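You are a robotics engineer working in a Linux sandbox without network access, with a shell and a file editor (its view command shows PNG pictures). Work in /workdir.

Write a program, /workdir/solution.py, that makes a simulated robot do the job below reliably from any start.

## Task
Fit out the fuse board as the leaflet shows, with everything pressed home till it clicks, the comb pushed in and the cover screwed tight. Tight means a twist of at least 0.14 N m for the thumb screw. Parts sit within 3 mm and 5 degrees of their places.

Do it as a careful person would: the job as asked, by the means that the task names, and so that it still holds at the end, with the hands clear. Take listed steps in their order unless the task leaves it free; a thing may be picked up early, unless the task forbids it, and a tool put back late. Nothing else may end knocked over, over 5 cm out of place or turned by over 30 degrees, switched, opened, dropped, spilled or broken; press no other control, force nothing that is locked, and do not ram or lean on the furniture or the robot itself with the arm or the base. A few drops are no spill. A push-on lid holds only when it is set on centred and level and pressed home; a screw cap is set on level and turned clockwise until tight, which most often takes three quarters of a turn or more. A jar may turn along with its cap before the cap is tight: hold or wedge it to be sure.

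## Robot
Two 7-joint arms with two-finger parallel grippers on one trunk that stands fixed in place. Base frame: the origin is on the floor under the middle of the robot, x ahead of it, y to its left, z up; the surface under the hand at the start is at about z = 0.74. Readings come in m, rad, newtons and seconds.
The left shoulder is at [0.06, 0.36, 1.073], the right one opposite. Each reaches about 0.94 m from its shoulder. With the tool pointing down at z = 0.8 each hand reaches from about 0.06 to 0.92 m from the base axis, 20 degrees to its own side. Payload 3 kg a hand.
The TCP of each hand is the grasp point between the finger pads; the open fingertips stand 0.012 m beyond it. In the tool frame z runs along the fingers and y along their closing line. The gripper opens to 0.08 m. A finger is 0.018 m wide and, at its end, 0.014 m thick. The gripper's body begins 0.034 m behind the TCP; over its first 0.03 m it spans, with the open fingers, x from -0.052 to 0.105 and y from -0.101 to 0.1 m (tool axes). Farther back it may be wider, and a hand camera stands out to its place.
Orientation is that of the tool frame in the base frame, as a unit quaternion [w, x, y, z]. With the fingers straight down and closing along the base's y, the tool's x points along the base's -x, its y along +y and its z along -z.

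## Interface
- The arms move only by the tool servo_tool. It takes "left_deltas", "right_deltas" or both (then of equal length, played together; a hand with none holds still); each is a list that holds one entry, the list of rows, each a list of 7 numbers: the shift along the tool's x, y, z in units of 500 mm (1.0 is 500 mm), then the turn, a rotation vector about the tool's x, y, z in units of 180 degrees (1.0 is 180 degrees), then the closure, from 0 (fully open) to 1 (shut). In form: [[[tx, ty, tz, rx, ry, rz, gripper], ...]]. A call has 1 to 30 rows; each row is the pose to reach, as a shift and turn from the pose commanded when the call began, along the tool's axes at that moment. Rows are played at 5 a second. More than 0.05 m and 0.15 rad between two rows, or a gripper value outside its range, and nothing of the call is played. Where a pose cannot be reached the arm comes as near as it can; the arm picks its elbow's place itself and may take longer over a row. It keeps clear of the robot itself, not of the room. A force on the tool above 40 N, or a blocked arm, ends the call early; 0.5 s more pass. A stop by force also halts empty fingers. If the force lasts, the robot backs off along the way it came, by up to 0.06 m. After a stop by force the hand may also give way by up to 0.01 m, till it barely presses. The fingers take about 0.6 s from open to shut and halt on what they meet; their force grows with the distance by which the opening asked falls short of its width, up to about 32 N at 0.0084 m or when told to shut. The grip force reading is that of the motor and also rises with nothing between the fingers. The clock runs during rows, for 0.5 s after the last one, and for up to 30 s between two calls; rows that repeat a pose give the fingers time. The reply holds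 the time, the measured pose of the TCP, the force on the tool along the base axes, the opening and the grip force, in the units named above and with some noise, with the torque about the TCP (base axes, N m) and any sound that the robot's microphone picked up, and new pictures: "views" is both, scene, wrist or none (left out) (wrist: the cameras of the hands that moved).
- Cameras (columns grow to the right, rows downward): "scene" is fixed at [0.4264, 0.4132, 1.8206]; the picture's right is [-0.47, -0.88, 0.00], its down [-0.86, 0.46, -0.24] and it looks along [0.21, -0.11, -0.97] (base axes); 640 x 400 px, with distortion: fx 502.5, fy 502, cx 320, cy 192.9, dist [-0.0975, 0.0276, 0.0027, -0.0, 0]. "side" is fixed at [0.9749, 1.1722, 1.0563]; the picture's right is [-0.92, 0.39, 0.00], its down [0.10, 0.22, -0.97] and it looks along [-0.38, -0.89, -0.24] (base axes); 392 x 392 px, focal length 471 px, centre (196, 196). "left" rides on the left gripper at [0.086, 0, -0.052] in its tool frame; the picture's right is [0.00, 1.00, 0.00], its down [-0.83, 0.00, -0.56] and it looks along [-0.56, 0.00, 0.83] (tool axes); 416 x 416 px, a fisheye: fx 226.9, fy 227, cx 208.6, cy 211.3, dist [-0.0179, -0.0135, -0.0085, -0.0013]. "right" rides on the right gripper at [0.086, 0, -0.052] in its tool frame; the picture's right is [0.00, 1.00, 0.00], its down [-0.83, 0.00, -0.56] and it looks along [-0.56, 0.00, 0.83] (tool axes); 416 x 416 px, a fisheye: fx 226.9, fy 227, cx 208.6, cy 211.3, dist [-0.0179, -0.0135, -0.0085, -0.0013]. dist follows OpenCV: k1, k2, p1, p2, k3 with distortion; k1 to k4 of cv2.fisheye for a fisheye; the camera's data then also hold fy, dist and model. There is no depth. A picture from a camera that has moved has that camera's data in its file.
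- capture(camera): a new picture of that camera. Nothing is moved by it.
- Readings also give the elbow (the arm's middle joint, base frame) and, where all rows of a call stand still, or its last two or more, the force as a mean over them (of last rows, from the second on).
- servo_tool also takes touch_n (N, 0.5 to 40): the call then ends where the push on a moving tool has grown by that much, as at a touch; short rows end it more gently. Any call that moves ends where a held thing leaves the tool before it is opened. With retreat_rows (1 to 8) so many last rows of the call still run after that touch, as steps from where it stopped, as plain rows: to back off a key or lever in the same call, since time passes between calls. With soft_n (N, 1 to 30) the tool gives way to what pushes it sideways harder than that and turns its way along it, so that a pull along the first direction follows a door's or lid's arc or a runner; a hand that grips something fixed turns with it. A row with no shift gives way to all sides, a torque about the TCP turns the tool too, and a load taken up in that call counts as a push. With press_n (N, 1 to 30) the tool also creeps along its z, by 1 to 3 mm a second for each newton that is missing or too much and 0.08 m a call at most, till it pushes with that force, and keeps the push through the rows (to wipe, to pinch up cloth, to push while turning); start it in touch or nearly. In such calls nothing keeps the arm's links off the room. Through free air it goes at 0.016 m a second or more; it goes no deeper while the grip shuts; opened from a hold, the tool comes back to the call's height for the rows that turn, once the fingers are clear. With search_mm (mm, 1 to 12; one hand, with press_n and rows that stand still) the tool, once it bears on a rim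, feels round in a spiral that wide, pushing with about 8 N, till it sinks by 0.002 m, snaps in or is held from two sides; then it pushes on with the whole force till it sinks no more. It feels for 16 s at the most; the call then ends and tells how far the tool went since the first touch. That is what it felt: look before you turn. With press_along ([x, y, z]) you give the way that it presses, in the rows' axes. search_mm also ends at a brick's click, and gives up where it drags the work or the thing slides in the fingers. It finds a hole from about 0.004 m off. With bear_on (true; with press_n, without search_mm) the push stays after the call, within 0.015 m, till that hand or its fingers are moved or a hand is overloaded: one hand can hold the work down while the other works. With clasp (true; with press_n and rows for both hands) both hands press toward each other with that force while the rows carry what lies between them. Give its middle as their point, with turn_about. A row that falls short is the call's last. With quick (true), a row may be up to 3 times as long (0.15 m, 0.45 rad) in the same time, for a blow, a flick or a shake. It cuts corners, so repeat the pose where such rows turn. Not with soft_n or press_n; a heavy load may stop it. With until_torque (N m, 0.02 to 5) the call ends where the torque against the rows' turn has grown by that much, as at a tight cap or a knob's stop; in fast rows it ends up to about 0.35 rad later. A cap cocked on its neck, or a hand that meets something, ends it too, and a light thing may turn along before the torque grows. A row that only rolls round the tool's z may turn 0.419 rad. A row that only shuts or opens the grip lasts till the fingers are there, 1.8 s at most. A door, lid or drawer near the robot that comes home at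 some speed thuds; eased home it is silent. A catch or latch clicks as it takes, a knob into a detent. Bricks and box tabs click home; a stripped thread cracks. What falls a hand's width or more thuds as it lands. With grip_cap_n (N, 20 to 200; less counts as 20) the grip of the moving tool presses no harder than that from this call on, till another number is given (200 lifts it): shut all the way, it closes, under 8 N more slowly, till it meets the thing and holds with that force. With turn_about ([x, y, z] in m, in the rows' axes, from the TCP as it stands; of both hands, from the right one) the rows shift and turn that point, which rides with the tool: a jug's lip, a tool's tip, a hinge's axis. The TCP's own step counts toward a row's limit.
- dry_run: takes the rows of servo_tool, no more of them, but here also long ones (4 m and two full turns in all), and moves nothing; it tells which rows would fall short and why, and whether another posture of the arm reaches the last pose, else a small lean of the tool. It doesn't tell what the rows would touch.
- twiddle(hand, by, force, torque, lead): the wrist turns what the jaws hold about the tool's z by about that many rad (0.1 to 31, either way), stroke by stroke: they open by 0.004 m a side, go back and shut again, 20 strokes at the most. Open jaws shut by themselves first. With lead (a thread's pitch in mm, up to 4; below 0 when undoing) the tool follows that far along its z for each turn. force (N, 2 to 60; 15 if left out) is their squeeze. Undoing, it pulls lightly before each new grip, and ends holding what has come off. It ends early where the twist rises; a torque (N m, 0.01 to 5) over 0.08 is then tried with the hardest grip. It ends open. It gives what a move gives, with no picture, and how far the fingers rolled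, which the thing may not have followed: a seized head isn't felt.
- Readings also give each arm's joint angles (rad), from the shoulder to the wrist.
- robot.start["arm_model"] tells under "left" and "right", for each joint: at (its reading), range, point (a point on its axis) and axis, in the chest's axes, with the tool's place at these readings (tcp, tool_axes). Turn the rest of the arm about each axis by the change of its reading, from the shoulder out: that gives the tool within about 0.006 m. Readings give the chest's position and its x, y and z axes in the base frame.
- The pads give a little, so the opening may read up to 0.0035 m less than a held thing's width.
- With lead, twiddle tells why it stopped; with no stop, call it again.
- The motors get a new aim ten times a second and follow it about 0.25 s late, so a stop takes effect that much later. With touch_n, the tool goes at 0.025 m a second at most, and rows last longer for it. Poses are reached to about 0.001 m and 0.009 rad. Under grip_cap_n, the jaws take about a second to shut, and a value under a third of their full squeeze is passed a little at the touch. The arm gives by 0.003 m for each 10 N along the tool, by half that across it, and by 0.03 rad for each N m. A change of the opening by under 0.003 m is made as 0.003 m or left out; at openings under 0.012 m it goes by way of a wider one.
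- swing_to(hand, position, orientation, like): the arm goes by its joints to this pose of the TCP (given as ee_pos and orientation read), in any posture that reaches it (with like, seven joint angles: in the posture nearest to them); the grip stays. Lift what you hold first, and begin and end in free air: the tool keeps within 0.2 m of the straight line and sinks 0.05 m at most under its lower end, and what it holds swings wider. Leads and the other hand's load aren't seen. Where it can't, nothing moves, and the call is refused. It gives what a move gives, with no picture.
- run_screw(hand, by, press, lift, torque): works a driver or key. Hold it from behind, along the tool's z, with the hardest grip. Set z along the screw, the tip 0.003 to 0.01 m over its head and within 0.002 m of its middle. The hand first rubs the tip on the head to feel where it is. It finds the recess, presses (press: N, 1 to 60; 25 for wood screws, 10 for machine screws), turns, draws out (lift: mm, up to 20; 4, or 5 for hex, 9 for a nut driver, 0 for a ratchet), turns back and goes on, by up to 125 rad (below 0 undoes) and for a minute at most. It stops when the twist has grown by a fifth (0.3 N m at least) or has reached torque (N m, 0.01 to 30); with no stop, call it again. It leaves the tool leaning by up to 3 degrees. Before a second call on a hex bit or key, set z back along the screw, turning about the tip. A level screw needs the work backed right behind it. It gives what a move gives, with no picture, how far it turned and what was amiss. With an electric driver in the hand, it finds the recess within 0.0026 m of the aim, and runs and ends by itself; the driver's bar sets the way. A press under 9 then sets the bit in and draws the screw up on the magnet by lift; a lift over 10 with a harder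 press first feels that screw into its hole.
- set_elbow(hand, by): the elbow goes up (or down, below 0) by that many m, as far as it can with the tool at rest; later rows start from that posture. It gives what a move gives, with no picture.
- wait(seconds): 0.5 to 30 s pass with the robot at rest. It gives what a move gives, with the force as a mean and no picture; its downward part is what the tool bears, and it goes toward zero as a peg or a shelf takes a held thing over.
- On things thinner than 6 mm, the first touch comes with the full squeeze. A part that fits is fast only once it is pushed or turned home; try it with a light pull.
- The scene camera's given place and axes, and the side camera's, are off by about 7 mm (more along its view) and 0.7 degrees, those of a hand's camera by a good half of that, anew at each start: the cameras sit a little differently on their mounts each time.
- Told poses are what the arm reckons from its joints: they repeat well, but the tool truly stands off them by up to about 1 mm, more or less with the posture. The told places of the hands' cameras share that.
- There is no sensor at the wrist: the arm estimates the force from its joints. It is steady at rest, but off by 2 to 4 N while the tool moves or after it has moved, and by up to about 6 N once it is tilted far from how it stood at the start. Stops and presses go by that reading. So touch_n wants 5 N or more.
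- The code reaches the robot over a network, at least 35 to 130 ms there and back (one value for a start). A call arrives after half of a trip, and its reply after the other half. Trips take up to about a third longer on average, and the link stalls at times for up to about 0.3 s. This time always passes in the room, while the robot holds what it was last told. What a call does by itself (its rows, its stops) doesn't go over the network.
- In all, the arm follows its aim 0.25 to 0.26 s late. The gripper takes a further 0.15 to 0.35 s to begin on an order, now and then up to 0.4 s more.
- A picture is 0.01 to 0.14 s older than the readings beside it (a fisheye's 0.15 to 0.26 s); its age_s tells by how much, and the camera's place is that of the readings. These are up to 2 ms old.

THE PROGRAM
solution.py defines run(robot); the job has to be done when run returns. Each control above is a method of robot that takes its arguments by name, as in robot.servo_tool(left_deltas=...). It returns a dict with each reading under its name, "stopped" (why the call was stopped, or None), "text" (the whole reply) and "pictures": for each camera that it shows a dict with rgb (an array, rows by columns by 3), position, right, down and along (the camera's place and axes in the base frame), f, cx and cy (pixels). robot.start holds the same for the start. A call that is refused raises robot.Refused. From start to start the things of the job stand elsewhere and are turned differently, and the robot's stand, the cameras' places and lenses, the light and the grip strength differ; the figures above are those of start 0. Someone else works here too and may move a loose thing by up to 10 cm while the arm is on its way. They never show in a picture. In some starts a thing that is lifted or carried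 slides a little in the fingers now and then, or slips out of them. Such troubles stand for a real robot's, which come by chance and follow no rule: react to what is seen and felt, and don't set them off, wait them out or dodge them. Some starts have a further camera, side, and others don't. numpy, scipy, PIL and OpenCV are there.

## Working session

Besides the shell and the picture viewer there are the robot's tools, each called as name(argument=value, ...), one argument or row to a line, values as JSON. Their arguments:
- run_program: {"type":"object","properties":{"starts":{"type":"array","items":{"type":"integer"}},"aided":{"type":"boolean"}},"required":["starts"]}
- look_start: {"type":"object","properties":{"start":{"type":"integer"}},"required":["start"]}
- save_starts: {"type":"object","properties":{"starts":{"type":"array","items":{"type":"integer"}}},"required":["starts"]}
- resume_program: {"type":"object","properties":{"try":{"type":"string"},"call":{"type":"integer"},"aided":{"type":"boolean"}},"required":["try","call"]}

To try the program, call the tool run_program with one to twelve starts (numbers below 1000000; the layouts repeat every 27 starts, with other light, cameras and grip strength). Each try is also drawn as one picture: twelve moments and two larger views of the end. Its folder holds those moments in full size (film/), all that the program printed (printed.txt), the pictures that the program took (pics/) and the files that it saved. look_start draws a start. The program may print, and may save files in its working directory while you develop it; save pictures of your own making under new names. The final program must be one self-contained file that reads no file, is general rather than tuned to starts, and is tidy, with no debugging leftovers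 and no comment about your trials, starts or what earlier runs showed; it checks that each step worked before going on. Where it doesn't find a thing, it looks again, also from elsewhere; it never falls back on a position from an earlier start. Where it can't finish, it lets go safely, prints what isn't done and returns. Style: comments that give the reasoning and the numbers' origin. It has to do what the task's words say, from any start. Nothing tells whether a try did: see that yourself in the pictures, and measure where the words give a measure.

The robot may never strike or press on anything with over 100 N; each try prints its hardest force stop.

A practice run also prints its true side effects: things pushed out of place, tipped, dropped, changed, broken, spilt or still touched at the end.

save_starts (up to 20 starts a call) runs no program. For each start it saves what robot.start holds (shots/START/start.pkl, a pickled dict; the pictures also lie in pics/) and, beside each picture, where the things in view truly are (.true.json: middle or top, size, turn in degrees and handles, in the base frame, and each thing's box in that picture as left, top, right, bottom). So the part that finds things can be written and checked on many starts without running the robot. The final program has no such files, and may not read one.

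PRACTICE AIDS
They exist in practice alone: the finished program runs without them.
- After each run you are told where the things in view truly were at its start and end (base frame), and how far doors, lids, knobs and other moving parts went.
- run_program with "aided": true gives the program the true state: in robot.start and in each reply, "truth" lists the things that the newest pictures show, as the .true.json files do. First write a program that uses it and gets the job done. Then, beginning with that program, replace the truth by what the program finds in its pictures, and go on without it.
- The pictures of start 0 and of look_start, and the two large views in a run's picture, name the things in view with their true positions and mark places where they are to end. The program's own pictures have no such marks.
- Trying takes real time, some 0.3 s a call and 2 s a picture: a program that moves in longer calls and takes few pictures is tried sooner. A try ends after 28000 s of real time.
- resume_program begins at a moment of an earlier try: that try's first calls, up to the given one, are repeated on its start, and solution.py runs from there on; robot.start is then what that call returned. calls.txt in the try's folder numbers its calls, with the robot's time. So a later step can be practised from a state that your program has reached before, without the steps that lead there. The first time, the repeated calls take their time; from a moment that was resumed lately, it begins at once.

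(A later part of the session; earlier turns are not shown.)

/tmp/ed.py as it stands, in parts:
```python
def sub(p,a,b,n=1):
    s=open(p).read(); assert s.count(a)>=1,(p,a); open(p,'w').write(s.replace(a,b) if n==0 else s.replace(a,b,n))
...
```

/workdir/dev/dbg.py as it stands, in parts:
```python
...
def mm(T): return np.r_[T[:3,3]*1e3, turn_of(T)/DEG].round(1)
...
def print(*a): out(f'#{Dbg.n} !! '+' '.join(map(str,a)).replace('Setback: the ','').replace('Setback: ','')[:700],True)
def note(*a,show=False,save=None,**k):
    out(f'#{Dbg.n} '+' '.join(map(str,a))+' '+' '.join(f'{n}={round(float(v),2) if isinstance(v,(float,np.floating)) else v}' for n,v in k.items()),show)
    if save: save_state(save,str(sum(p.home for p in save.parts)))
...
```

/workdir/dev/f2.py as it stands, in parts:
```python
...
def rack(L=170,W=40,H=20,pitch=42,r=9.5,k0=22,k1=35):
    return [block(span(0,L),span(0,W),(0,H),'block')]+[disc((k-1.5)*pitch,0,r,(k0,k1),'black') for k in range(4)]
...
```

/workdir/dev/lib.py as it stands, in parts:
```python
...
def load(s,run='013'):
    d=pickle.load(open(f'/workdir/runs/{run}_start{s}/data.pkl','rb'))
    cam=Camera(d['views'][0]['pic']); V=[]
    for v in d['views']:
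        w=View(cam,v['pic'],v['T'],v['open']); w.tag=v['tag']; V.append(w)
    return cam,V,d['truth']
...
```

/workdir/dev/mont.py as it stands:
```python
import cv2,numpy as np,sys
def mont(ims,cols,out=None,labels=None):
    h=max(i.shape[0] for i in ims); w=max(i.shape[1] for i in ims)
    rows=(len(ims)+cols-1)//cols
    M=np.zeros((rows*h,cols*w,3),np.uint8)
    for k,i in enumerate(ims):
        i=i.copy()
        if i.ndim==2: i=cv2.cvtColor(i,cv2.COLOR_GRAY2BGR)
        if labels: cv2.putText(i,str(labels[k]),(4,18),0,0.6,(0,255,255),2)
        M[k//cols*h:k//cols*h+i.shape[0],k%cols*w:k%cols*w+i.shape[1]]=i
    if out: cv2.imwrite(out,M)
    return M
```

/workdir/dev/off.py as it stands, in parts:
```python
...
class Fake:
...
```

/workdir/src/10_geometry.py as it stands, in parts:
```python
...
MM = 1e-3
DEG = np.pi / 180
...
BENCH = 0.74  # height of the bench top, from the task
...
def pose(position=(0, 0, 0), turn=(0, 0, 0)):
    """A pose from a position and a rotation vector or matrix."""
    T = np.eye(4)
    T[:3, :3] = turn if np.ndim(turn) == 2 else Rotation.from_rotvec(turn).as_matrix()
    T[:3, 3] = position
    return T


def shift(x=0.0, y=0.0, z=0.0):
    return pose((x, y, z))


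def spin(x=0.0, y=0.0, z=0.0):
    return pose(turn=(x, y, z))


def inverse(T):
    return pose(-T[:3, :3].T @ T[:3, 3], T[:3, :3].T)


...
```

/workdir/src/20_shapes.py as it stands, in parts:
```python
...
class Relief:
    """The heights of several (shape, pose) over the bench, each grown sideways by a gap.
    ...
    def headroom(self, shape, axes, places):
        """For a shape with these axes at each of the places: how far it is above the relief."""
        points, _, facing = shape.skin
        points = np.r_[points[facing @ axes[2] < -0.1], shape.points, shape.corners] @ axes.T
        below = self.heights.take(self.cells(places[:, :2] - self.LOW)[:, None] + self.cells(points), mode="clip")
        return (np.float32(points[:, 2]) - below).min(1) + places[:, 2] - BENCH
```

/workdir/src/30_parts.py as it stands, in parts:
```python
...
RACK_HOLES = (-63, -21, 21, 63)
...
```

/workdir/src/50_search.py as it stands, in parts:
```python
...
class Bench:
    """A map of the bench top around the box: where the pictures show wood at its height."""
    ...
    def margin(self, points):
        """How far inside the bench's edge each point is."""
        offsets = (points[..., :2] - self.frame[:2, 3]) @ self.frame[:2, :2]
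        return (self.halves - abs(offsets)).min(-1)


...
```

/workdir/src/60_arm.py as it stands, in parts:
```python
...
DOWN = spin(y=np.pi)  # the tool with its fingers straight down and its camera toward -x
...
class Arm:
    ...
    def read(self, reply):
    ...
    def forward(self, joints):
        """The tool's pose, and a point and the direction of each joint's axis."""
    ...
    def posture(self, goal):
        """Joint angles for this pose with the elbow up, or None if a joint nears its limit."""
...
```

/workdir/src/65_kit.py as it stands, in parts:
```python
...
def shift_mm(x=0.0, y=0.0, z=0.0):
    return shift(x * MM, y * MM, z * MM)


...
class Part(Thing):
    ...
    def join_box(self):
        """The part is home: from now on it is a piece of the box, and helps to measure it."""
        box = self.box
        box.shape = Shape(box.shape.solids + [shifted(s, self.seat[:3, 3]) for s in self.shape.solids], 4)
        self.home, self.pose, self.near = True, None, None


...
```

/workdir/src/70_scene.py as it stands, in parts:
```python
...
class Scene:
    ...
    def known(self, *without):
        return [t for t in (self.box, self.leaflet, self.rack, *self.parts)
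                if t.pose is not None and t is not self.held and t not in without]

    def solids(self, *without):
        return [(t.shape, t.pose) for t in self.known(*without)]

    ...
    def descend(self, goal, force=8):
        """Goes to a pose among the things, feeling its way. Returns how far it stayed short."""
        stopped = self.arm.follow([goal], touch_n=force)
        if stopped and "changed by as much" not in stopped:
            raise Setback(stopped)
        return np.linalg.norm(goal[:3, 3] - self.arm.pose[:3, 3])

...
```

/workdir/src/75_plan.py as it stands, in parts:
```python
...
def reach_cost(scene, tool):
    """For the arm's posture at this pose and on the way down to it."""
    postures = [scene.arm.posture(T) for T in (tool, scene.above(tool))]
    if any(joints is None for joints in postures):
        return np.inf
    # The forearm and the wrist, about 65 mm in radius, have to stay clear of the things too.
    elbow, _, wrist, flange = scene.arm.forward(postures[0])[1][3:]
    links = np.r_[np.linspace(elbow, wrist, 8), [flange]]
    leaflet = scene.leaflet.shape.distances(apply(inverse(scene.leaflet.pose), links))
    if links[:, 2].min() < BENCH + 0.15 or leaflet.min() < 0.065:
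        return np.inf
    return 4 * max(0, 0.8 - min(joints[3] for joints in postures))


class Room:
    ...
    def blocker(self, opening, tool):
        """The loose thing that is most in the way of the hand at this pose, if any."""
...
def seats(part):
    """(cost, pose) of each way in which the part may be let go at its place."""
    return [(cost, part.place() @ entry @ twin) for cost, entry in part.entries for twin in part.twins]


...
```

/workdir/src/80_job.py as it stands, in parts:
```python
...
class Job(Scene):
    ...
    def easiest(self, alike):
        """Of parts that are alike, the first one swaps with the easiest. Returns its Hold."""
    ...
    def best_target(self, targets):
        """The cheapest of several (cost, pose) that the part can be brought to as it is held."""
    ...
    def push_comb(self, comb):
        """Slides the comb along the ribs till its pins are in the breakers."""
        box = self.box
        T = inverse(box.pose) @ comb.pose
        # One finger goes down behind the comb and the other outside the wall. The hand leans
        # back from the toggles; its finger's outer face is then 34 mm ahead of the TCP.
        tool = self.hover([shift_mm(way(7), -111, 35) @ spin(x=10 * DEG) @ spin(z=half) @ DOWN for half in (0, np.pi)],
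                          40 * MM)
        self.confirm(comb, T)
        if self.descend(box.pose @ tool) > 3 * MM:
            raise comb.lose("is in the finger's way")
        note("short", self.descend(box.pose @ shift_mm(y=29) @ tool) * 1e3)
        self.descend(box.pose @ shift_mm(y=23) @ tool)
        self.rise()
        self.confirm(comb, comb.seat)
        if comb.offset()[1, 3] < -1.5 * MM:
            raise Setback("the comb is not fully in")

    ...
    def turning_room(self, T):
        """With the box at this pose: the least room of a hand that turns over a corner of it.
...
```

```bash
cd /workdir && cat dev/mk.py dev/dbg.py dev/off.py dev/m1.py dev/m5.py dev/t7.py dev/lib.py /tmp/ed.py dev/fits.py dev/show.py; ls /tmp/found*.pkl
```

```text
import sys,glob,base64,zlib,pickle
# mk.py main.py [run_start state]
txt=''.join(open(f).read() for f in sorted(glob.glob('src/[1-8]*.py')))+open('dev/dbg.py').read()
st=''
if len(sys.argv)>2:
    d=glob.glob(f'runs/{sys.argv[2]}*')[0]; raw=open(f'{d}/state_{sys.argv[3]}.pkl','rb').read(); st=base64.b64encode(zlib.compress(raw)).decode()
    n=pickle.loads(raw)['n']; calls=open(f'{d}/calls.txt').read().split('\n'); print(d,'state at',n,[c for c in calls if c and abs(int(c.split()[0])-n)<2])
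txt+=f'STATE={st!r}\n'+open(sys.argv[1]).read()
open('solution.py','w').write(txt); compile(txt,'s','exec')

# ---- development only
import pickle, time, traceback, base64, zlib, builtins
np.set_printoptions(precision=1, suppress=True, linewidth=220)
class Dbg: robot=None; truth=[]; n=0; k=0; clock=0; log=None; t0=time.time(); snaps=True; part=''
def mm(T): return np.r_[T[:3,3]*1e3, turn_of(T)/DEG].round(1)
def out(line,show=False):
    if Dbg.log is None: Dbg.log=open('log.txt','w')
    Dbg.log.write(line+'\n'); Dbg.log.flush()
    if show: builtins.print(line)
def print(*a): out(f'#{Dbg.n} !! '+' '.join(map(str,a)).replace('Setback: the ','').replace('Setback: ','')[:700],True)
def note(*a,show=False,save=None,**k):
    out(f'#{Dbg.n} '+' '.join(map(str,a))+' '+' '.join(f'{n}={round(float(v),2) if isinstance(v,(float,np.floating)) else v}' for n,v in k.items()),show)
    if save: save_state(save,str(sum(p.home for p in save.parts)))
def snap(views,shape,T,others=(),count=1,k=2):
    for view in views[-count:]:
        im=cv2.resize(view.rgb[...,::-1].astype(np.uint8),None,fx=k,fy=k,interpolation=cv2.INTER_CUBIC)
        e=Edges(view,shape,T,others)
        if len(e.points):
            o,w,_=e.measure(T,2)
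            for p,oo,ww in zip(view.camera.pixels(apply(inverse(view.pose)@T,e.points)),o,w):
                cv2.circle(im,tuple(int(x) for x in ((p+.5)*k-.5)*8),5,(0,255,0) if ww>.2 and abs(oo)<1 else (255,0,255),-1,cv2.LINE_AA,3)
        Dbg.k+=1; cv2.imwrite(f'fit_{Dbg.n:04d}_{Dbg.k:03d}.jpg',im[::-1,::-1],[cv2.IMWRITE_JPEG_QUALITY,85])
def keep(job,views,point):
    st=state_of(job); st['views']=[dict(rgb=v.rgb.astype(np.uint8),told=v.told,tool=v.body[0][1],opening=job.arm.opening) for v in views]; st['point']=point; st['truth']=Dbg.truth
    pickle.dump(st,open(f'review_{Dbg.n:04d}.pkl','wb'))
class Spy:
    def __init__(s,robot): s.r=robot; s.start=robot.start; s.Refused=robot.Refused; Dbg.truth=robot.start.get('truth',[])
    def __getattr__(s,name):
        f=getattr(s.r,name)
        def call(**k):
            r=f(**k); Dbg.n+=1
            if r.get('pictures') and 'truth' in r: Dbg.truth=r['truth']
            if 'clock' in r:
                Dbg.clock=r['clock']
                side='right' if 'right_deltas' in k or k.get('hand')=='right' else 'left'
                extra=[l[:150] for l in r['text'].split('\n') if l and not l.startswith(('left_','right_','chest','left j','right j','clock'))]
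                extra=[l.replace('the force on the tool changed by as much as was asked','TOUCH')[:(36 if 'changed by' in l else 110)].replace('stopped in row','row').replace('(left hand)','') for l in extra]
                out(f"   {Dbg.n} {name[:5]} {side[0]} t{r['clock']:.0f} {' '.join(f'{a}={b}' for a,b in k.items() if 'deltas' not in a and a not in ('press_along','hand','soft_n'))} p{np.array(r[side+'_ee_pos'])*1e3} f{np.array(r.get(side+'_mean force',r[side+'_force']))} o{r[side+'_opening']*1e3:.1f} {extra or ''}")
            return r
        return call
def state_of(job):
    return dict(start={k:v for k,v in job.robot.start.items() if k in ('arm_model','chest position','chest axes')},pic={k:v for k,v in job.robot.start['pictures']['left'].items() if k in ('f','fy','cx','cy','dist')},n=Dbg.n,err=job.camera.error,gain=job.camera.gain,bench=None if job.bench is None else dict(job.bench.__dict__),
      things=[(t.pose,t.near,getattr(t,'home',None)) for t in (job.box,job.leaflet,job.rack,*job.parts)],closure=job.arm.closure,held=job.parts.index(job.held) if job.held else None,in_hand=job.in_hand)
def save_state(job,name):
    pickle.dump(state_of(job),open(f'state_{name}.pkl','wb')); note('STATE',name,real=time.time()-Dbg.t0)
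def load_state(job,st):
    Dbg.n=st['n']; job.camera.error=st['err']; job.camera.gain=st['gain']; job.arm.closure=st['closure']
    job.bench=Bench.__new__(Bench); job.bench.__dict__.update(st['bench'])
    for t,(T,l,h) in zip((job.box,job.leaflet,job.rack,*job.parts),st['things']):
        t.pose,t.near=T,l
        if h: t.join_box()
    if st['held'] is not None: job.held,job.in_hand=job.parts[st['held']],st['in_hand']
def make_job(robot):
    spy=Spy(robot); st=pickle.loads(zlib.decompress(base64.b64decode(STATE))) if STATE else None
    if st: spy.start={**robot.start,**st['start'],'pictures':{'left':{**st['pic'],'rgb':np.zeros((416,416,3))}}}
    job=Job(spy)
    if st: load_state(job,st)
    return job
def run(robot):
    job=make_job(robot)
    try:
        setup(job); job.work(); job.stand_clear()
    except Exception: print(traceback.format_exc()[-700:])
    left=[p.name for p in job.parts if not p.home]
    print('END', left[:1], f'real {time.time()-Dbg.t0:.0f}')
# offline helpers
import sys,glob,json,pickle,time
for _f in sorted(glob.glob('/workdir/src/[1-8]*.py')): exec(compile(open(_f).read(),_f,'exec'))
STATE=''
exec(open('/workdir/dev/dbg.py').read())
import builtins; print=builtins.print
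def out(line,show=False):
    if VERBOSE: builtins.print(line)
VERBOSE=False
def snap(*a,**k): pass
def keep(*a): pass
sys.path.insert(0,'/workdir/dev')
from mont import mont
STARTS=[0,1,2,3,4,5,8,11,13,16,17,21]
class Fake:
    Refused=KeyError
    def __init__(s,n=0): s.start=pickle.load(open(f'/workdir/shots/{n}/start.pkl','rb'))
def job_from(path):
    st=pickle.load(open(path,'rb')); r=Fake(); r.start={**r.start,**st['start'],'pictures':{'left':{**st['pic'],'rgb':np.zeros((416,416,3))}}}
    job=Job(r); load_state(job,st)
    V=[View(job.camera,dict(rgb=v['rgb'],position=v['told'][:3,3],right=v['told'][:3,0],down=v['told'][:3,1],along=v['told'][:3,2]),[(hand_shape(round(v['opening']/MM),False),v['tool'])]) for v in st.get('views',[])]
    return job,V,st
def draw(view,things,others=(),k=2):
    im=cv2.resize(view.rgb[...,::-1].astype(np.uint8),None,fx=k,fy=k,interpolation=cv2.INTER_CUBIC)
    for i,(s,T) in enumerate(things):
        e=Edges(view,s,T,things[:i]+things[i+1:]+list(others))
        if not len(e.points): continue
        o,w,_=e.measure(T,2)
        for p,oo,ww in zip(view.camera.pixels(apply(inverse(view.pose)@T,e.points)),o,w):
            cv2.circle(im,tuple(int(x) for x in ((p+.5)*k-.5)*8),5,(0,255,0) if ww>.2 and abs(oo)<1 else (255,0,255),-1,cv2.LINE_AA,3)
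    return im[::-1,::-1].copy()
def setup(job): pass
def setup(job):
    # no tightening
    def tighten(screw): note('skip tighten')
    job.tighten=tighten
exec(open('dev/lib.py').read())
class R: start=pickle.load(open('shots/0/start.pkl','rb'))
for s in [int(a) for a in sys.argv[1:]]:
    sc=Scene(R); e,g,Ts=pickle.load(open(f'/tmp/found{s}.pkl','rb'))
    sc.box.pose,sc.leaflet.pose,cv,sc.rack.pose=Ts[:4]; P=sc.parts
    idx={4:4,5:5,6:6,7:7,8:10,9:11,10:8,11:9,0:12,1:13,12:14,2:15,3:16,14:17,15:18}
    for k,i in idx.items(): P[k].pose=Ts[i]
    P[13].pose=cv
    for p,x in zip(P[16:],RACK_HOLES): p.pose=sc.rack.pose@shift(x*MM,0,5.2*MM)
    o=f'start {s}: '
    for p in P:
        t0=time.time(); E=[(c,p.seat@e@tw,i,tw) for i,(c,e) in enumerate(p.entries) for tw in p.twins]
        r=plan(sc,p,[(c,p.on.pose@T) for c,T,_,_ in E]); dt=time.time()-t0; tw=np.eye(4)
        if r:
            h=r; bl=[h.blocker] if h.blocker else []; k=int(np.argmin([abs(p.on.pose@e[1]-plan.target).sum() for e in E])); tw=E[k][3]; lean=round(np.arccos(min(1,-h.grasp[2,2]))/DEG)
            if bl or dt>3 or E[k][2] or lean or len(sys.argv)==2: o+=f"[{p.name[:5]}{p.name[-2:]} e{E[k][2]} {(h.grasp[:3,3]*1e3).round().astype(int)} l{lean} w{round(h.width*1e3)} B{len(bl)} {dt:.0f}s] "
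        else: o+=f'[{p.name} NONE {dt:.0f}s] '
        p.pose=p.on.pose@p.seat@tw; p.home=True; p.loose=False
    print(o,flush=True)
import sys,glob,json,pickle,time
for _f in sorted(glob.glob('/workdir/src/[1-8]*.py')): exec(compile(open(_f).read(),_f,'exec'))
sys.path.insert(0,'/workdir/dev')
from mont import mont
np.set_printoptions(precision=4,suppress=True,linewidth=200)
STARTS=[0,1,2,3,4,5,8,11,13,16,17,21]
def load(s,run='013'):
    d=pickle.load(open(f'/workdir/runs/{run}_start{s}/data.pkl','rb'))
    cam=Camera(d['views'][0]['pic']); V=[]
    for v in d['views']:
        w=View(cam,v['pic'],v['T'],v['open']); w.tag=v['tag']; V.append(w)
    return cam,V,d['truth']
def shape_of(n):
    if 'box' in n: return box_shape()
    if 'cover' in n: return cover_shape()
    if 'comb' in n: return comb_shape()
    if 'plate' in n: return plate_shape()
    if 'plug' in n: return plug_shape()
    if 'bar' in n: return bar_shape(n.split()[0])
    return breaker_shape(n.split()[0],2 if 'switch' in n else 1)
def tpose(t,z=.7402): return pose((*t['centre'][:2],z),(0,0,t['yaw']*DEG))
def draw(view,things,k=2):
    im=cv2.resize(view.rgb[...,::-1].astype(np.uint8),None,fx=k,fy=k,interpolation=cv2.INTER_CUBIC)
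    for i,(s,T) in enumerate(things):
        e=Edges(view,s,T,things[:i]+things[i+1:])
        if not len(e.points): continue
        o,w,_=e.measure(T,2)
        for p,oo,ww in zip(view.camera.pixels(apply(inverse(view.pose)@T,e.points)),o,w):
            cv2.circle(im,tuple(int(x) for x in ((p+.5)*k-.5)*8),5,(0,255,0) if ww>.2 and abs(oo)<1 else (255,0,255),-1,cv2.LINE_AA,3)
    return im[::-1,::-1].copy()
def sub(p,a,b,n=1):
    s=open(p).read(); assert s.count(a)>=1,(p,a); open(p,'w').write(s.replace(a,b) if n==0 else s.replace(a,b,n))
def between(p,a,b,new):
    s=open(p).read(); i=s.index(a); j=len(s) if b is None else s.index(b,i); open(p,'w').write(s[:i]+new+s[j:])
import sys,glob; sys.path.insert(0,'dev')
from mont import *
# fits.py run_start cols scale calls...
d=glob.glob(f'runs/{sys.argv[1]}*')[0]; cols,sc=int(sys.argv[2]),float(sys.argv[3])
f=[x for n in sys.argv[4:] for x in sorted(glob.glob(f'{d}/fit_{int(n):04d}_*.jpg'))]
mont([cv2.resize(cv2.imread(x),None,fx=sc,fy=sc,interpolation=cv2.INTER_AREA) for x in f],cols,'/tmp/a.png',[x.split('/')[-1][4:-4] for x in f])
import sys,glob; sys.path.insert(0,'dev')
from mont import *
# show.py run cam first last cols scale [crop]
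run,cam,a,b,cols,sc=sys.argv[1],sys.argv[2],int(sys.argv[3]),int(sys.argv[4]),int(sys.argv[5]),float(sys.argv[6])
crop=[int(v) for v in sys.argv[7].split(',')] if len(sys.argv)>7 else None
d=glob.glob(f'runs/{run}_*')[0]
f=sorted(glob.glob(f'{d}/pics/*_{cam}.png'),key=lambda x:int(x.split('/')[-1].split('_')[0]))[a:b]
ims=[]
for x in f:
    im=cv2.imread(x)
    if cam in('left','right'): im=im[::-1,::-1]
    if crop: im=im[crop[1]:crop[3],crop[0]:crop[2]]
    ims.append(cv2.resize(im,None,fx=sc,fy=sc,interpolation=cv2.INTER_CUBIC))
mont(ims,cols,'/tmp/a.png',[x.split('/')[-1][:-4] for x in f])
/tmp/found0.pkl
/tmp/found1.pkl
/tmp/found11.pkl
/tmp/found13.pkl
/tmp/found16.pkl
/tmp/found17.pkl
/tmp/found2.pkl
/tmp/found21.pkl
/tmp/found3.pkl
/tmp/found4.pkl
/tmp/found5.pkl
/tmp/found8.pkl
```

```bash
cd /workdir && cat > dev/p1.py <<'EOF'
# offline planner over the saved layouts
exec(open('dev/off.py').read())
def layout(s):
    job=Job(Fake()); e,g,Ts=pickle.load(open(f'/tmp/found{s}.pkl','rb'))
    job.box.pose,job.leaflet.pose,cv,job.rack.pose=Ts[:4]; P=job.parts
    idx={4:4,5:5,6:6,7:7,8:10,9:11,10:8,11:9,0:12,1:13,12:14,2:15,3:16,14:17,15:18}
    for k,i in idx.items(): P[k].pose=Ts[i]
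    P[13].pose=cv
    for p,x in zip(P[16:],RACK_HOLES): p.pose=job.rack.pose@shift(x*MM,0,6*MM)
    b=Bench.__new__(Bench); b.low=job.box.pose[:2,3]-b.STEP*b.SIZE/2
    cells=np.indices((b.SIZE,)*2).reshape(2,-1).T*b.STEP+b.low; b.points=np.c_[cells,np.full(len(cells),BENCH)]
    b.frame=job.box.pose@shift(0,-0.03); b.halves=np.array([0.55,0.36]); b.room=b.margin(b.points); job.bench=b
    return job
if __name__=='__main__':
  for s in [int(a) for a in sys.argv[1:]]:
    job=layout(s); o=f'start {s}: room {job.turning_room(job.box.pose)*1e3:.0f} '
    for p in job.parts:
        t0=time.time()
        if isinstance(p,Screw) and job.turning_room(job.box.pose)<8*MM:
            box=job.box; others = Relief(job.solids(box), 3 * MM)
            steps = sorted((shift_mm(x, y) for x, y in itertools.product(range(-150, 151, 5), repeat=2)), key=lambda T: np.linalg.norm(T[:2, 3]))
            step = next((T for T in steps if job.turning_room(T @ box.pose) > 18 * MM and others.headroom(box.shape, box.pose[:3, :3], (T @ box.pose)[None, :3, 3])[0] > -MM), None)
            o+=f'[slide {None if step is None else mm(step)[:2]} {time.time()-t0:.0f}s] '
            if step is not None: box.pose=step@box.pose
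        t0=time.time()
        h=job.easiest([p]+[q for q in job.known(p) if q.loose and q.kind==p.kind]); dt=time.time()-t0
        if h:
            job.held,job.in_hand,job.arm.opening=p,inverse(h.grasp),h.width-MM
            T=job.best_target(seats(p)); job.held=None; job.arm.opening=0.08
            lean=round(np.arccos(min(1,-h.grasp[2,2]))/DEG)
            tip=None if T is None else round(np.arccos(min(1,abs(T[2,2])))/DEG)
            if h.blocker or dt>4 or h.cost>3 or lean or tip!=0: o+=f"[{p.name[:5]}{p.name[-2:]} c{h.cost:.1f} {(h.grasp[:3,3]*1e3).round().astype(int)} l{lean} tip{tip} w{round(h.width*1e3)} B{h.blocker and h.blocker.name} {dt:.0f}s] "
        else: o+=f'[{p.name} NONE {dt:.0f}s] '
        p.join_box()
    print(o,flush=True)
EOF
export OMP_NUM_THREADS=1 OPENBLAS_NUM_THREADS=1; (python dev/p1.py 0 1 2 3 4 5 > /tmp/o1 2>&1 & python dev/p1.py 8 11 13 16 17 21 > /tmp/o2 2>&1; wait); cat /tmp/o1 /tmp/o2
```

```text
start 0: room -1 [neutral bar NONE 1s] [earth bar NONE 0s] [left entry plate NONE 1s] [right entry plate NONE 1s] [main ch c1.1 [ 6  0 64] l10 tip0 w45 BNone 0s] [comb NONE 0s] [cover NONE 1s] [blanking plug 11 NONE 1s] [blanking plug 12 NONE 1s] [slide [-20.  15.] 0s] [thumb screw 1 NONE 8s] [thumb screw 2 NONE 7s] [thumb screw 3 NONE 5s] [thumb screw 4 NONE 3s] 
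start 1: room -0 [neutral bar NONE 0s] [earth bar NONE 0s] [left entry plate NONE 1s] [right entry plate NONE 1s] [comb NONE 0s] [cover NONE 1s] [blanking plug 11 NONE 1s] [blanking plug 12 NONE 1s] [slide [-15.  15.] 0s] [thumb screw 1 NONE 9s] [thumb screw 2 NONE 7s] [thumb screw 3 NONE 5s] [thumb screw 4 NONE 3s] 
start 2: room -1 [neutral bar NONE 0s] [earth bar NONE 0s] [left entry plate NONE 1s] [right entry plate NONE 1s] [comb NONE 0s] [cover NONE 1s] [blanking plug 11 NONE 1s] [blanking plug 12 NONE 1s] [slide [-20.  20.] 0s] [thumb screw 1 NONE 7s] [thumb screw 2 NONE 6s] [thumb screw 3 NONE 5s] [thumb screw 4 NONE 2s] 
start 3: room -15 [neutral bar NONE 0s] [earth bar NONE 0s] [left entry plate NONE 1s] [right entry plate NONE 0s] [comb NONE 0s] [cover NONE 1s] [blanking plug 11 NONE 1s] [blanking plug 12 NONE 1s] [slide [-35.  15.] 0s] [thumb screw 1 NONE 8s] [thumb screw 2 NONE 7s] [thumb screw 3 NONE 5s] [thumb screw 4 NONE 2s] 
start 4: room -2 [neutral bar NONE 0s] [earth bar NONE 0s] [left entry plate NONE 1s] [right entry plate NONE 0s] [comb NONE 0s] [cover NONE 1s] [blanking plug 11 NONE 2s] [blanking plug 12 NONE 1s] [slide [-20.  15.] 0s] [thumb screw 1 NONE 7s] [thumb screw 2 NONE 5s] [thumb screw 3 NONE 3s] [thumb screw 4 NONE 1s] 
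start 5: room 19 [neutral bar NONE 0s] [earth bar NONE 0s] [left entry plate NONE 1s] [right entry plate NONE 1s] [comb NONE 0s] [cover NONE 1s] [blanking plug 11 NONE 1s] [blanking plug 12 NONE 1s] [thumb screw 1 NONE 7s] [thumb screw 2 NONE 5s] [thumb screw 3 NONE 3s] [thumb screw 4 NONE 1s] 
start 8: room 2 [neutral bar NONE 0s] [earth bar NONE 0s] [left entry plate NONE 1s] [right entry plate NONE 0s] [comb NONE 0s] [cover NONE 1s] [blanking plug 11 NONE 2s] [blanking plug 12 NONE 1s] [slide [-15.  15.] 0s] [thumb screw 1 NONE 8s] [thumb screw 2 NONE 5s] [thumb screw 3 NONE 3s] [thumb screw 4 NONE 1s] 
start 11: room 16 [neutral bar NONE 0s] [earth bar NONE 0s] [left entry plate NONE 1s] [right entry plate NONE 1s] [comb NONE 0s] [cover NONE 1s] [blanking plug 11 NONE 1s] [blanking plug 12 NONE 1s] [thumb screw 1 NONE 7s] [thumb screw 2 NONE 5s] [thumb screw 3 NONE 3s] [thumb screw 4 NONE 1s] 
start 13: room 12 [neutral bar NONE 0s] [earth bar NONE 0s] [left entry plate NONE 1s] [right entry plate NONE 1s] [comb NONE 0s] [cover NONE 1s] [blanking plug 11 NONE 2s] [blanking plug 12 NONE 1s] [thumb screw 1 NONE 8s] [thumb screw 2 NONE 5s] [thumb screw 3 NONE 3s] [thumb screw 4 NONE 1s] 
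start 16: room 20 [neutral bar NONE 0s] [earth bar NONE 0s] [left entry plate NONE 1s] [right entry plate NONE 0s] [comb NONE 0s] [cover NONE 1s] [blanking plug 11 NONE 2s] [blanking plug 12 NONE 1s] [thumb screw 1 NONE 7s] [thumb screw 2 NONE 5s] [thumb screw 3 NONE 3s] [thumb screw 4 NONE 1s] 
start 17: room -2 [neutral bar NONE 0s] [earth bar NONE 0s] [left entry plate NONE 1s] [right entry plate NONE 0s] [comb NONE 0s] [cover NONE 1s] [blanking plug 11 NONE 1s] [blanking plug 12 NONE 1s] [slide [-25.  25.] 0s] [thumb screw 1 NONE 8s] [thumb screw 2 NONE 6s] [thumb screw 3 NONE 4s] [thumb screw 4 NONE 2s] 
start 21: room -7 [neutral bar NONE 0s] [earth bar NONE 0s] [left entry plate NONE 1s] [right entry plate NONE 1s] [comb NONE 0s] [cover NONE 1s] [blanking plug 11 NONE 2s] [blanking plug 12 NONE 1s] [slide [-25.  25.] 0s] [thumb screw 1 NONE 7s] [thumb screw 2 NONE 5s] [thumb screw 3 NONE 3s] [thumb screw 4 NONE 1s] 
```

```bash
cd /workdir && cat > /tmp/q.py <<'EOF'
__name__='x'
exec(open('dev/p1.py').read())
job=layout(2)
T=shift(0.6,0.3,BENCH+0.013)@DOWN
j=job.arm.posture(T); print(j)
np.set_printoptions(precision=3)
print(job.arm.forward(j)[1]-[0,0,BENCH])
EOF
python /tmp/q.py
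```

```text
[ 0.1  0.6 -0.   2.2 -0.   0.4  0.1]
[[0.06  0.36  0.333]
 [0.06  0.36  0.333]
 [0.233 0.341 0.596]
 [0.302 0.333 0.551]
 [0.512 0.31  0.22 ]
 [0.512 0.31  0.22 ]
 [0.6   0.3   0.113]]
```

```bash
cd /workdir && python - <<'EOF'
exec(open('/tmp/ed.py').read())
sub('src/75_plan.py','''    elbow, _, wrist, flange = scene.arm.forward(postures[0])[1][3:]
    links = np.r_[np.linspace(elbow, wrist, 8), [flange]]
''','''    elbow, wrist = scene.arm.forward(postures[0])[1][3:5]
    links = np.linspace(elbow, wrist, 8)
''')
sub('src/80_job.py','''        note("short", self.descend(box.pose @ shift_mm(y=29) @ tool) * 1e3)
''','''        self.descend(box.pose @ shift_mm(y=29) @ tool)
        note("pushed", at=mm(inverse(box.pose @ tool) @ self.arm.pose))
''')
EOF
export OMP_NUM_THREADS=1 OPENBLAS_NUM_THREADS=1; (python dev/p1.py 0 1 2 3 4 5 > /tmp/o1 2>&1 & python dev/p1.py 8 11 13 16 17 21 > /tmp/o2 2>&1; wait); cat /tmp/o1 /tmp/o2
```

```text
start 0: room -1 [neutrar c2.4 [ 0  0 18] l10 tip6 w12 BNone 0s] [earthar c6.6 [ 0  0 22] l0 tip0 w12 Byellow breaker 5 1s] [rightte c2.7 [ 0  2 32] l10 tip0 w64 BNone 1s] [main ch c1.1 [ 6  0 64] l10 tip0 w45 BNone 0s] [combmb c3.2 [ 0 -6 22] l0 tip5 w8 BNone 0s] [slide [-20.  15.] 0s] [thumb 3 c1.4 [ 0  0 29] l10 tip0 w20 BNone 1s] [thumb 4 c2.4 [ 0  0 32] l20 tip0 w20 BNone 1s] 
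start 1: room -0 [neutrar c1.9 [ 0  0 18] l0 tip6 w12 BNone 0s] [earthar c4.7 [-14   0  22] l10 tip6 w12 BNone 1s] [combmb c3.2 [ 0 -6 22] l0 tip5 w8 BNone 0s] [blank12 c5.3 [ 0  0 15] l10 tipNone w17 BNone 2s] [slide [-15.  15.] 0s] [thumb 2 c1.4 [ 0  0 29] l10 tip0 w20 BNone 4s] [thumb 3 c2.3 [ 0  0 32] l20 tip0 w20 BNone 3s] [thumb screw 4 NONE 2s] 
start 2: room -1 [neutrar c4.7 [14  0 22] l10 tip6 w12 BNone 1s] [earthar c2.4 [ 0  0 18] l20 tip0 w12 BNone 0s] [rightte c1.9 [ 0  0 27] l10 tip0 w11 BNone 0s] [combmb c3.2 [ 0 -6 22] l0 tip5 w8 BNone 0s] [slide [-20.  20.] 0s] [thumb 3 c1.4 [ 0  0 29] l10 tip0 w20 BNone 1s] [thumb 4 c2.3 [ 0  0 32] l20 tip0 w20 BNone 1s] 
start 3: room -15 [neutrar c8.7 [ 0  0 18] l0 tip16 w12 Bgrey breaker 7 1s] [earthar c8.4 [ 0  0 22] l0 tip11 w12 Byellow breaker 5 1s] [combmb c5.3 [-37  -6  22] l0 tip5 w8 BNone 1s] [slide [-35.  15.] 0s] [thumb 3 c1.7 [ 0  0 29] l10 tip0 w20 BNone 2s] [thumb 4 c3.9 [ 0  0 32] l32 tip0 w20 BNone 1s] 
start 4: room -2 [neutrar c2.6 [ 0  0 16] l0 tip11 w12 BNone 0s] [earthar c2.5 [ 0  0 22] l0 tip6 w12 BNone 0s] [combmb c3.8 [ 0 -6 22] l0 tip5 w8 BNone 0s] [coverer c1.2 [119   0  48] l10 tip0 w12 BNone 0s] [slide [-20.  15.] 0s] [thumb 4 c1.6 [ 0  0 29] l10 tip0 w20 BNone 1s] 
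start 5: room 19 [earthar c5.4 [ 0  0 22] l32 tip0 w12 BNone 1s] [combmb c5.2 [-20  -6  22] l0 tip5 w8 BNone 1s] [coverer c1.2 [119   0  48] l10 tip0 w12 BNone 0s] [blank12 c4.9 [ 0  0 14] l0 tipNone w17 BNone 2s] [thumb 3 c1.4 [ 0  0 29] l10 tip0 w20 BNone 1s] [thumb 4 c3.9 [ 0  0 32] l32 tip0 w20 BNone 1s] 
start 8: room 2 [neutrar c6.9 [ 0  0 18] l0 tip6 w12 Bgrey breaker 8 1s] [earthar c6.9 [ 0  0 18] l0 tip6 w12 Byellow breaker 5 1s] [rightte c2.4 [ 0  0 27] l10 tip0 w64 BNone 0s] [combmb c4.2 [-20  -6  22] l0 tip5 w8 BNone 1s] [blank12 c4.9 [ 0  0 14] l0 tipNone w17 BNone 2s] [slide [-15.  15.] 0s] [thumb 3 c1.4 [ 0  0 29] l10 tip0 w20 BNone 1s] [thumb 4 c2.5 [ 0  0 32] l20 tip0 w20 BNone 1s] 
start 11: room 16 [earthar c6.0 [ 0  0 18] l0 tip0 w12 Bgrey breaker 8 1s] [combmb c4.2 [-20  -6  22] l0 tip5 w8 BNone 1s] [blank12 c3.7 [ 3  0 20] l20 tip0 w52 BNone 0s] [thumb 3 c1.4 [ 0  0 29] l10 tip0 w20 BNone 1s] [thumb 4 c2.3 [ 0  0 32] l20 tip0 w20 BNone 1s] 
start 13: room 12 [earthar c6.0 [ 0  0 18] l0 tip0 w12 Bred breaker 9 1s] [combmb c4.2 [-20  -6  22] l0 tip5 w8 BNone 1s] [thumb 3 c1.4 [ 0  0 29] l10 tip0 w20 BNone 1s] [thumb 4 c2.9 [ 0  0 32] l20 tip0 w20 BNone 1s] 
start 16: room 20 [neutrar c2.4 [14  0 18] l10 tip0 w12 BNone 0s] [earthar c2.4 [ 0  0 18] l20 tip0 w12 BNone 0s] [combmb c4.2 [-20  -6  22] l0 tip5 w8 BNone 1s] [blank12 c4.6 [ 0  0 24] l32 tip0 w44 BNone 2s] [thumb 4 c2.3 [ 0  0 32] l20 tip0 w20 BNone 1s] 
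start 17: room -2 [earthar c7.1 [-26   0  22] l20 tip16 w12 BNone 1s] [combmb c3.8 [ 0 -6 22] l0 tip5 w8 BNone 0s] [coverer c1.2 [119   0  48] l10 tip0 w12 BNone 0s] [slide [-25.  25.] 0s] [thumb 3 c1.4 [ 0  0 29] l10 tip0 w20 BNone 1s] [thumb 4 c2.3 [ 0  0 32] l20 tip0 w20 BNone 1s] 
start 21: room -7 [neutrar c3.7 [ 0  0 18] l0 tip16 w12 BNone 0s] [earthar c8.4 [ 0  0 22] l0 tip11 w12 Bred breaker 9 1s] [combmb c3.2 [ 0 -6 22] l0 tip5 w8 BNone 0s] [slide [-25.  25.] 0s] [thumb 3 c1.4 [ 0  0 29] l10 tip0 w20 BNone 1s] [thumb 4 c2.5 [ 0  0 32] l20 tip0 w20 BNone 1s] 
```

```bash
cd /workdir && ls shots/1 shots/1/pics 2>/dev/null | head -30; python - <<'EOF'
import json,glob,numpy as np
f=glob.glob('/workdir/shots/1/**/*scene*.true.json',recursive=True)[0]
d=json.load(open(f)); print(type(d)); print(json.dumps(d)[:1500])
EOF
```

```text
shots/1:
pics
start.pkl

shots/1/pics:
000_left.json
000_left.png
000_left.true.json
000_right.json
000_right.png
000_right.true.json
000_scene.json
000_scene.png
000_scene.true.json
000_side.json
000_side.png
000_side.true.json
<class 'dict'>
{"time_s": 0.0, "things": [{"name": "fuse board box", "centre": [0.697, 0.218, 0.771], "size": [0.26, 0.19, 0.062], "yaw": -133.0, "tilt": 0, "foot_top_z": [0.74, 0.802], "box": [255, 78, 364, 173]}, {"name": "comb busbar", "centre": [0.549, 0.28, 0.748], "size": [0.124, 0.02, 0.016], "yaw": -129.0, "tilt": 0, "foot_top_z": [0.74, 0.756], "box": [326, 157, 368, 180]}, {"name": "cable entry plate", "centre": [0.507, 0.377, 0.753], "size": [0.064, 0.011, 0.026], "yaw": -141.0, "tilt": 0, "foot_top_z": [0.74, 0.766], "box": [333, 201, 351, 209]}, {"name": "cable entry plate", "centre": [0.575, 0.388, 0.753], "size": [0.064, 0.011, 0.026], "yaw": -141.0, "tilt": 0, "foot_top_z": [0.74, 0.766], "box": [310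, 193, 333, 202]}, {"name": "fuse board cover", "centre": [0.921, 0.432, 0.763], "size": [0.26, 0.19, 0.047], "yaw": -137.0, "tilt": 0, "foot_top_z": [0.74, 0.787], "box": [153, 112, 259, 203]}, {"name": "red main switch", "centre": [0.562, -0.013, 0.778], "size": [0.035, 0.082, 0.076], "yaw": -157.0, "tilt": 0, "foot_top_z": [0.74, 0.816], "box": [379, 59, 396, 93]}, {"name": "blue residual current switch", "centre": [0.615, 0.045, 0.778], "size": [0.035, 0.082, 0.076], "yaw": -134.0, "tilt": 0, "foot_top_z": [0.74, 0.816], "box": [350, 67, 373, 103]}, {"name": "yellow twenty-five amp breaker", "centre": [0.408, 0.072, 0.778], "size": [0.017, 0.082, 0.076], "yaw": -144.0, "tilt": 0, "foot_top_z": [0.74, 0.816], "box": [415, 107, 432, 141]}, {"name": "blue twenty amp breaker", "c
```

```bash
cd /workdir && python - <<'EOF'
import json,glob,numpy as np,pickle
np.set_printoptions(precision=3,suppress=True,linewidth=200)
for s in range(40):
    th={}
    for f in glob.glob(f'/workdir/shots/{s}/pics/*.true.json'):
        for t in json.load(open(f))['things']: th[(t['name'],tuple(t['centre']))]=t
    st=pickle.load(open(f'/workdir/shots/{s}/start.pkl','rb'))
    m=st['arm_model']; L=np.array(st['chest position'])+np.array(m['left']['point'][0]); R=np.array(st['chest position'])+np.array(m['right']['point'][0])
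    dl=sorted([(np.linalg.norm(np.array(t['centre'][:2])-L[:2]),t['name'],np.linalg.norm(np.array(t['centre'][:2])-R[:2])) for t in th.values() if 'leaf' not in t['name']],reverse=True)
    box=[t for t in th.values() if 'box' in t['name']][0]
    print(s,L,box['centre'][:2],box['yaw'],len(th),' | '.join(f'{n[:14]} {d:.2f}/{r:.2f}' for d,n,r in dl[:3]),' near', f'{dl[-1][1][:10]} {dl[-1][0]:.2f}')
EOF
```

```text
0 [0.06  0.36  1.073] [0.682, 0.244] -140.0 16 fuse board cov 0.86/1.19 | red main switc 0.68/0.63 | fuse board box 0.63/0.87  near blue neutr 0.33
1 [0.06  0.36  1.073] [0.697, 0.218] -133.0 16 fuse board cov 0.86/1.17 | fuse board box 0.65/0.86 | blue residual  0.64/0.69  near green eart 0.37
2 [0.06  0.36  1.073] [0.702, 0.245] -147.0 16 fuse board cov 0.88/1.22 | fuse board box 0.65/0.88 | red main switc 0.64/0.61  near green eart 0.31
3 [0.06  0.36  1.073] [0.728, 0.247] -135.0 16 fuse board cov 0.88/1.20 | fuse board box 0.68/0.90 | blanking plug 0.62/1.05  near green eart 0.33
4 [0.06  0.36  1.073] [0.707, 0.226] -137.0 16 fuse board cov 0.89/1.21 | blanking plug 0.75/1.13 | fuse board box 0.66/0.87  near green eart 0.33
5 [0.06  0.36  1.073] [0.694, 0.239] -134.0 16 fuse board cov 0.87/1.19 | red main switc 0.68/0.62 | green six amp  0.66/0.53  near green eart 0.31
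6 [0.06  0.36  1.073] [0.702, 0.26] -140.0 16 fuse board cov 0.85/1.20 | fuse board box 0.65/0.89 | blanking plug 0.64/1.05  near green eart 0.31
7 [0.06  0.36  1.073] [0.695, 0.261] -138.0 16 fuse board cov 0.88/1.22 | red main switc 0.66/0.61 | fuse board box 0.64/0.89  near blue neutr 0.41
8 [0.06  0.36  1.073] [0.684, 0.27] -134.0 16 fuse board cov 0.87/1.21 | green six amp  0.64/0.52 | fuse board box 0.63/0.89  near green eart 0.36
9 [0.06  0.36  1.073] [0.72, 0.237] -138.0 16 fuse board cov 0.85/1.18 | fuse board box 0.67/0.89 | cable entry pl 0.64/1.00  near green eart 0.35
10 [0.06  0.36  1.073] [0.706, 0.242] -134.0 16 fuse board cov 0.87/1.20 | green six amp  0.66/0.54 | fuse board box 0.66/0.88  near blue neutr 0.39
11 [0.06  0.36  1.073] [0.702, 0.266] -133.0 16 fuse board cov 0.88/1.19 | fuse board box 0.65/0.90 | blanking plug 0.64/1.05  near blue neutr 0.37
12 [0.06  0.36  1.073] [0.698, 0.256] -138.0 16 fuse board cov 0.88/1.21 | fuse board box 0.65/0.89 | blanking plug 0.62/1.03  near green eart 0.31
13 [0.06  0.36  1.073] [0.674, 0.249] -133.0 16 fuse board cov 0.84/1.16 | blanking plug 0.65/1.05 | fuse board box 0.62/0.86  near green eart 0.34
14 [0.06  0.36  1.073] [0.698, 0.252] -137.0 16 fuse board cov 0.86/1.20 | fuse board box 0.65/0.88 | blanking plug 0.62/1.01  near green eart 0.37
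15 [0.06  0.36  1.073] [0.714, 0.24] -135.0 16 fuse board cov 0.85/1.18 | green six amp  0.67/0.56 | fuse board box 0.66/0.89  near green eart 0.34
16 [0.06  0.36  1.073] [0.69, 0.265] -135.0 16 fuse board cov 0.88/1.21 | blanking plug 0.64/1.05 | fuse board box 0.64/0.89  near green eart 0.30
17 [0.06  0.36  1.073] [0.707, 0.241] -124.0 16 fuse board cov 0.90/1.21 | red main switc 0.66/0.62 | fuse board box 0.66/0.88  near green eart 0.33
18 [0.06  0.36  1.073] [0.699, 0.242] -130.0 16 fuse board cov 0.85/1.18 | red main switc 0.70/0.64 | green six amp  0.67/0.56  near green eart 0.35
19 [0.06  0.36  1.073] [0.692, 0.251] -139.0 16 fuse board cov 0.88/1.22 | blanking plug 0.65/1.05 | fuse board box 0.64/0.88  near green eart 0.35
20 [0.06  0.36  1.073] [0.693, 0.227] -139.0 16 fuse board cov 0.87/1.19 | red main switc 0.65/0.62 | fuse board box 0.65/0.86  near green eart 0.36
21 [0.06  0.36  1.073] [0.715, 0.217] -137.0 16 fuse board cov 0.87/1.19 | green six amp  0.69/0.59 | fuse board box 0.67/0.87  near green eart 0.33
22 [0.06  0.36  1.073] [0.728, 0.236] -133.0 16 fuse board cov 0.88/1.21 | fuse board box 0.68/0.90 | blue residual  0.63/0.68  near green eart 0.33
23 [0.06  0.36  1.073] [0.687, 0.263] -138.0 16 fuse board cov 0.87/1.20 | red main switc 0.64/0.61 | fuse board box 0.63/0.88  near blue neutr 0.37
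24 [0.06  0.36  1.073] [0.703, 0.225] -133.0 16 fuse board cov 0.88/1.22 | blanking plug 0.71/1.05 | fuse board box 0.66/0.87  near blue neutr 0.37
25 [0.06  0.36  1.073] [0.723, 0.247] -135.0 16 fuse board cov 0.87/1.20 | red main switc 0.69/0.65 | fuse board box 0.67/0.90  near green eart 0.32
26 [0.06  0.36  1.073] [0.686, 0.244] -135.0 16 fuse board cov 0.85/1.19 | fuse board box 0.64/0.87 | red main switc 0.63/0.60  near green eart 0.33
27 [0.06  0.36  1.073] [0.682, 0.245] -140.0 16 fuse board cov 0.86/1.19 | red main switc 0.68/0.63 | fuse board box 0.63/0.87  near blue neutr 0.33
28 [0.06  0.36  1.073] [0.697, 0.218] -133.0 16 fuse board cov 0.86/1.17 | fuse board box 0.65/0.86 | blue residual  0.64/0.69  near green eart 0.37
29 [0.06  0.36  1.073] [0.702, 0.245] -147.0 16 fuse board cov 0.88/1.22 | fuse board box 0.65/0.88 | red main switc 0.64/0.61  near green eart 0.31
30 [0.06  0.36  1.073] [0.728, 0.247] -135.0 16 fuse board cov 0.88/1.20 | fuse board box 0.68/0.90 | blanking plug 0.62/1.05  near green eart 0.33
31 [0.06  0.36  1.073] [0.707, 0.226] -137.0 16 fuse board cov 0.89/1.21 | blanking plug 0.75/1.13 | fuse board box 0.66/0.87  near green eart 0.33
32 [0.06  0.36  1.073] [0.694, 0.239] -134.0 16 fuse board cov 0.87/1.19 | red main switc 0.68/0.62 | green six amp  0.66/0.53  near green eart 0.31
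33 [0.06  0.36  1.073] [0.702, 0.26] -140.0 16 fuse board cov 0.85/1.20 | fuse board box 0.65/0.89 | blanking plug 0.64/1.05  near green eart 0.31
34 [0.06  0.36  1.073] [0.695, 0.261] -138.0 16 fuse board cov 0.88/1.22 | red main switc 0.66/0.61 | fuse board box 0.64/0.89  near blue neutr 0.41
35 [0.06  0.36  1.073] [0.684, 0.27] -134.0 16 fuse board cov 0.87/1.21 | green six amp  0.64/0.52 | fuse board box 0.63/0.89  near green eart 0.36
36 [0.06  0.36  1.073] [0.72, 0.236] -138.0 16 fuse board cov 0.85/1.18 | fuse board box 0.67/0.89 | cable entry pl 0.64/1.00  near green eart 0.35
37 [0.06  0.36  1.073] [0.706, 0.242] -134.0 16 fuse board cov 0.87/1.20 | green six amp  0.66/0.54 | fuse board box 0.66/0.88  near blue neutr 0.39
38 [0.06  0.36  1.073] [0.702, 0.266] -133.0 16 fuse board cov 0.88/1.19 | fuse board box 0.65/0.90 | blanking plug 0.64/1.05  near blue neutr 0.37
39 [0.06  0.36  1.073] [0.698, 0.256] -138.0 16 fuse board cov 0.88/1.21 | fuse board box 0.65/0.89 | blanking plug 0.62/1.03  near green eart 0.31
```

```bash
cd /workdir && cat > /tmp/q.py <<'EOF'
__name__='x'
exec(open('dev/p1.py').read())
np.set_printoptions(precision=3)
for s in STARTS:
    job=layout(s); sh=job.arm.points[0]
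    print(s,[round(np.linalg.norm((p.pose[:3,3]-sh)[:2]),3) for p in job.parts[16:]], mm(inverse(job.box.pose)@job.rack.pose), 'cover',mm(inverse(job.box.pose)@job.parts[13].pose),'leaf',mm(inverse(job.box.pose)@job.leaflet.pose))
for lean in (0,10,20,32,45,58):
    r=0.7
    while job.arm.posture(shift(*sh[:2],BENCH+0.038)@shift(r)@spin(y=-lean*DEG)@DOWN) is not None: r+=0.002
    r2=0.7
    while job.arm.posture(shift(*sh[:2],BENCH+0.13)@shift(r2)@spin(y=-lean*DEG)@DOWN) is not None: r2+=0.002
    print(lean,round(r,3),round(r2,3))
EOF
python /tmp/q.py
```

```text
0 [np.float64(0.769), np.float64(0.795), np.float64(0.822), np.float64(0.851)] [-354.6 -208.5    0.1   -0.    -0.  -150.6] cover [-321.1  -24.1    0.1   -0.     0.     8.3] leaf [-18.4 136.3   0.1  -0.    0.    6.8]
1 [np.float64(0.761), np.float64(0.801), np.float64(0.841), np.float64(0.881)] [-388.2 -169.4   -0.1    0.    -0.   169.4] cover [-310.1   17.    -0.1    0.     0.    -3.5] leaf [-19.8 132.8  -0.1   0.    0.   -1.9]
2 [np.float64(0.73), np.float64(0.767), np.float64(0.804), np.float64(0.842)] [-280.9 -229.     0.1   -0.    -0.  -168.7] cover [-325.2  -87.6    0.1   -0.    -0.    12.5] leaf [-31.2 142.7   0.1  -0.    0.   11.7]
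3 [np.float64(0.766), np.float64(0.796), np.float64(0.828), np.float64(0.861)] [-336.8 -196.5   -0.4   -0.     0.  -165. ] cover [-303.2  -21.7   -0.4    0.     0.     1.1] leaf [ 84.1 119.2  -0.4   0.    0.    0.8]
4 [np.float64(0.826), np.float64(0.787), np.float64(0.748), np.float64(0.709)] [-316.9 -222.3    0.3   -0.     0.    -3.4] cover [-334.1   -3.3    0.3   -0.     0.     2.9] leaf [-16.9 129.5   0.3  -0.    0.    1.9]
5 [np.float64(0.865), np.float64(0.823), np.float64(0.781), np.float64(0.74)] [-365.5 -182.9   -1.8   -0.    -0.   -20.3] cover [-322.9    9.1   -1.8   -0.    -0.    15. ] leaf [ -9.4 151.4  -1.8  -0.   -0.   -1.3]
8 [np.float64(0.853), np.float64(0.816), np.float64(0.778), np.float64(0.741)] [-334.1 -141.7   -0.5    0.    -0.     0. ] cover [-322.2   19.    -0.5    0.    -0.   -11.3] leaf [ 78.7 130.3  -0.5   0.   -0.   -0.5]
11 [np.float64(0.845), np.float64(0.804), np.float64(0.763), np.float64(0.722)] [-329.7 -173.8   -1.2    0.     0.   -14.2] cover [-294.    44.8   -1.2    0.     0.     3.4] leaf [ 19.1 160.9  -1.2   0.    0.   -2.3]
13 [np.float64(0.856), np.float64(0.815), np.float64(0.774), np.float64(0.734)] [-374.8 -174.8    0.1    0.     0.   -11.9] cover [-294.2   27.6    0.1    0.     0.     1.1] leaf [ 10.3 149.5   0.1   0.    0.   -3.9]
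16 [np.float64(0.838), np.float64(0.799), np.float64(0.759), np.float64(0.72)] [-331.1 -196.5   -0.4   -0.    -0.    -3.6] cover [-326.6   12.7   -0.4   -0.    -0.     4.6] leaf [ 26.  157.2  -0.4  -0.   -0.    2.6]
17 [np.float64(0.767), np.float64(0.792), np.float64(0.818), np.float64(0.845)] [-368.  -101.2    0.    -0.     0.  -166.7] cover [-317.9   79.8    0.     0.     0.   -13.7] leaf [ -0.3 139.8   0.    0.    0.  -11.2]
21 [np.float64(0.852), np.float64(0.811), np.float64(0.771), np.float64(0.73)] [-353.5 -254.4   -0.7    0.    -0.    -7.5] cover [-313.9  -30.1   -0.7    0.    -0.    -3.4] leaf [-15.  116.6  -0.7   0.   -0.    1.6]
0 0.802 0.808
10 0.834 0.842
20 0.862 0.872
32 0.884 0.9
45 0.898 0.918
58 0.7 0.7
```

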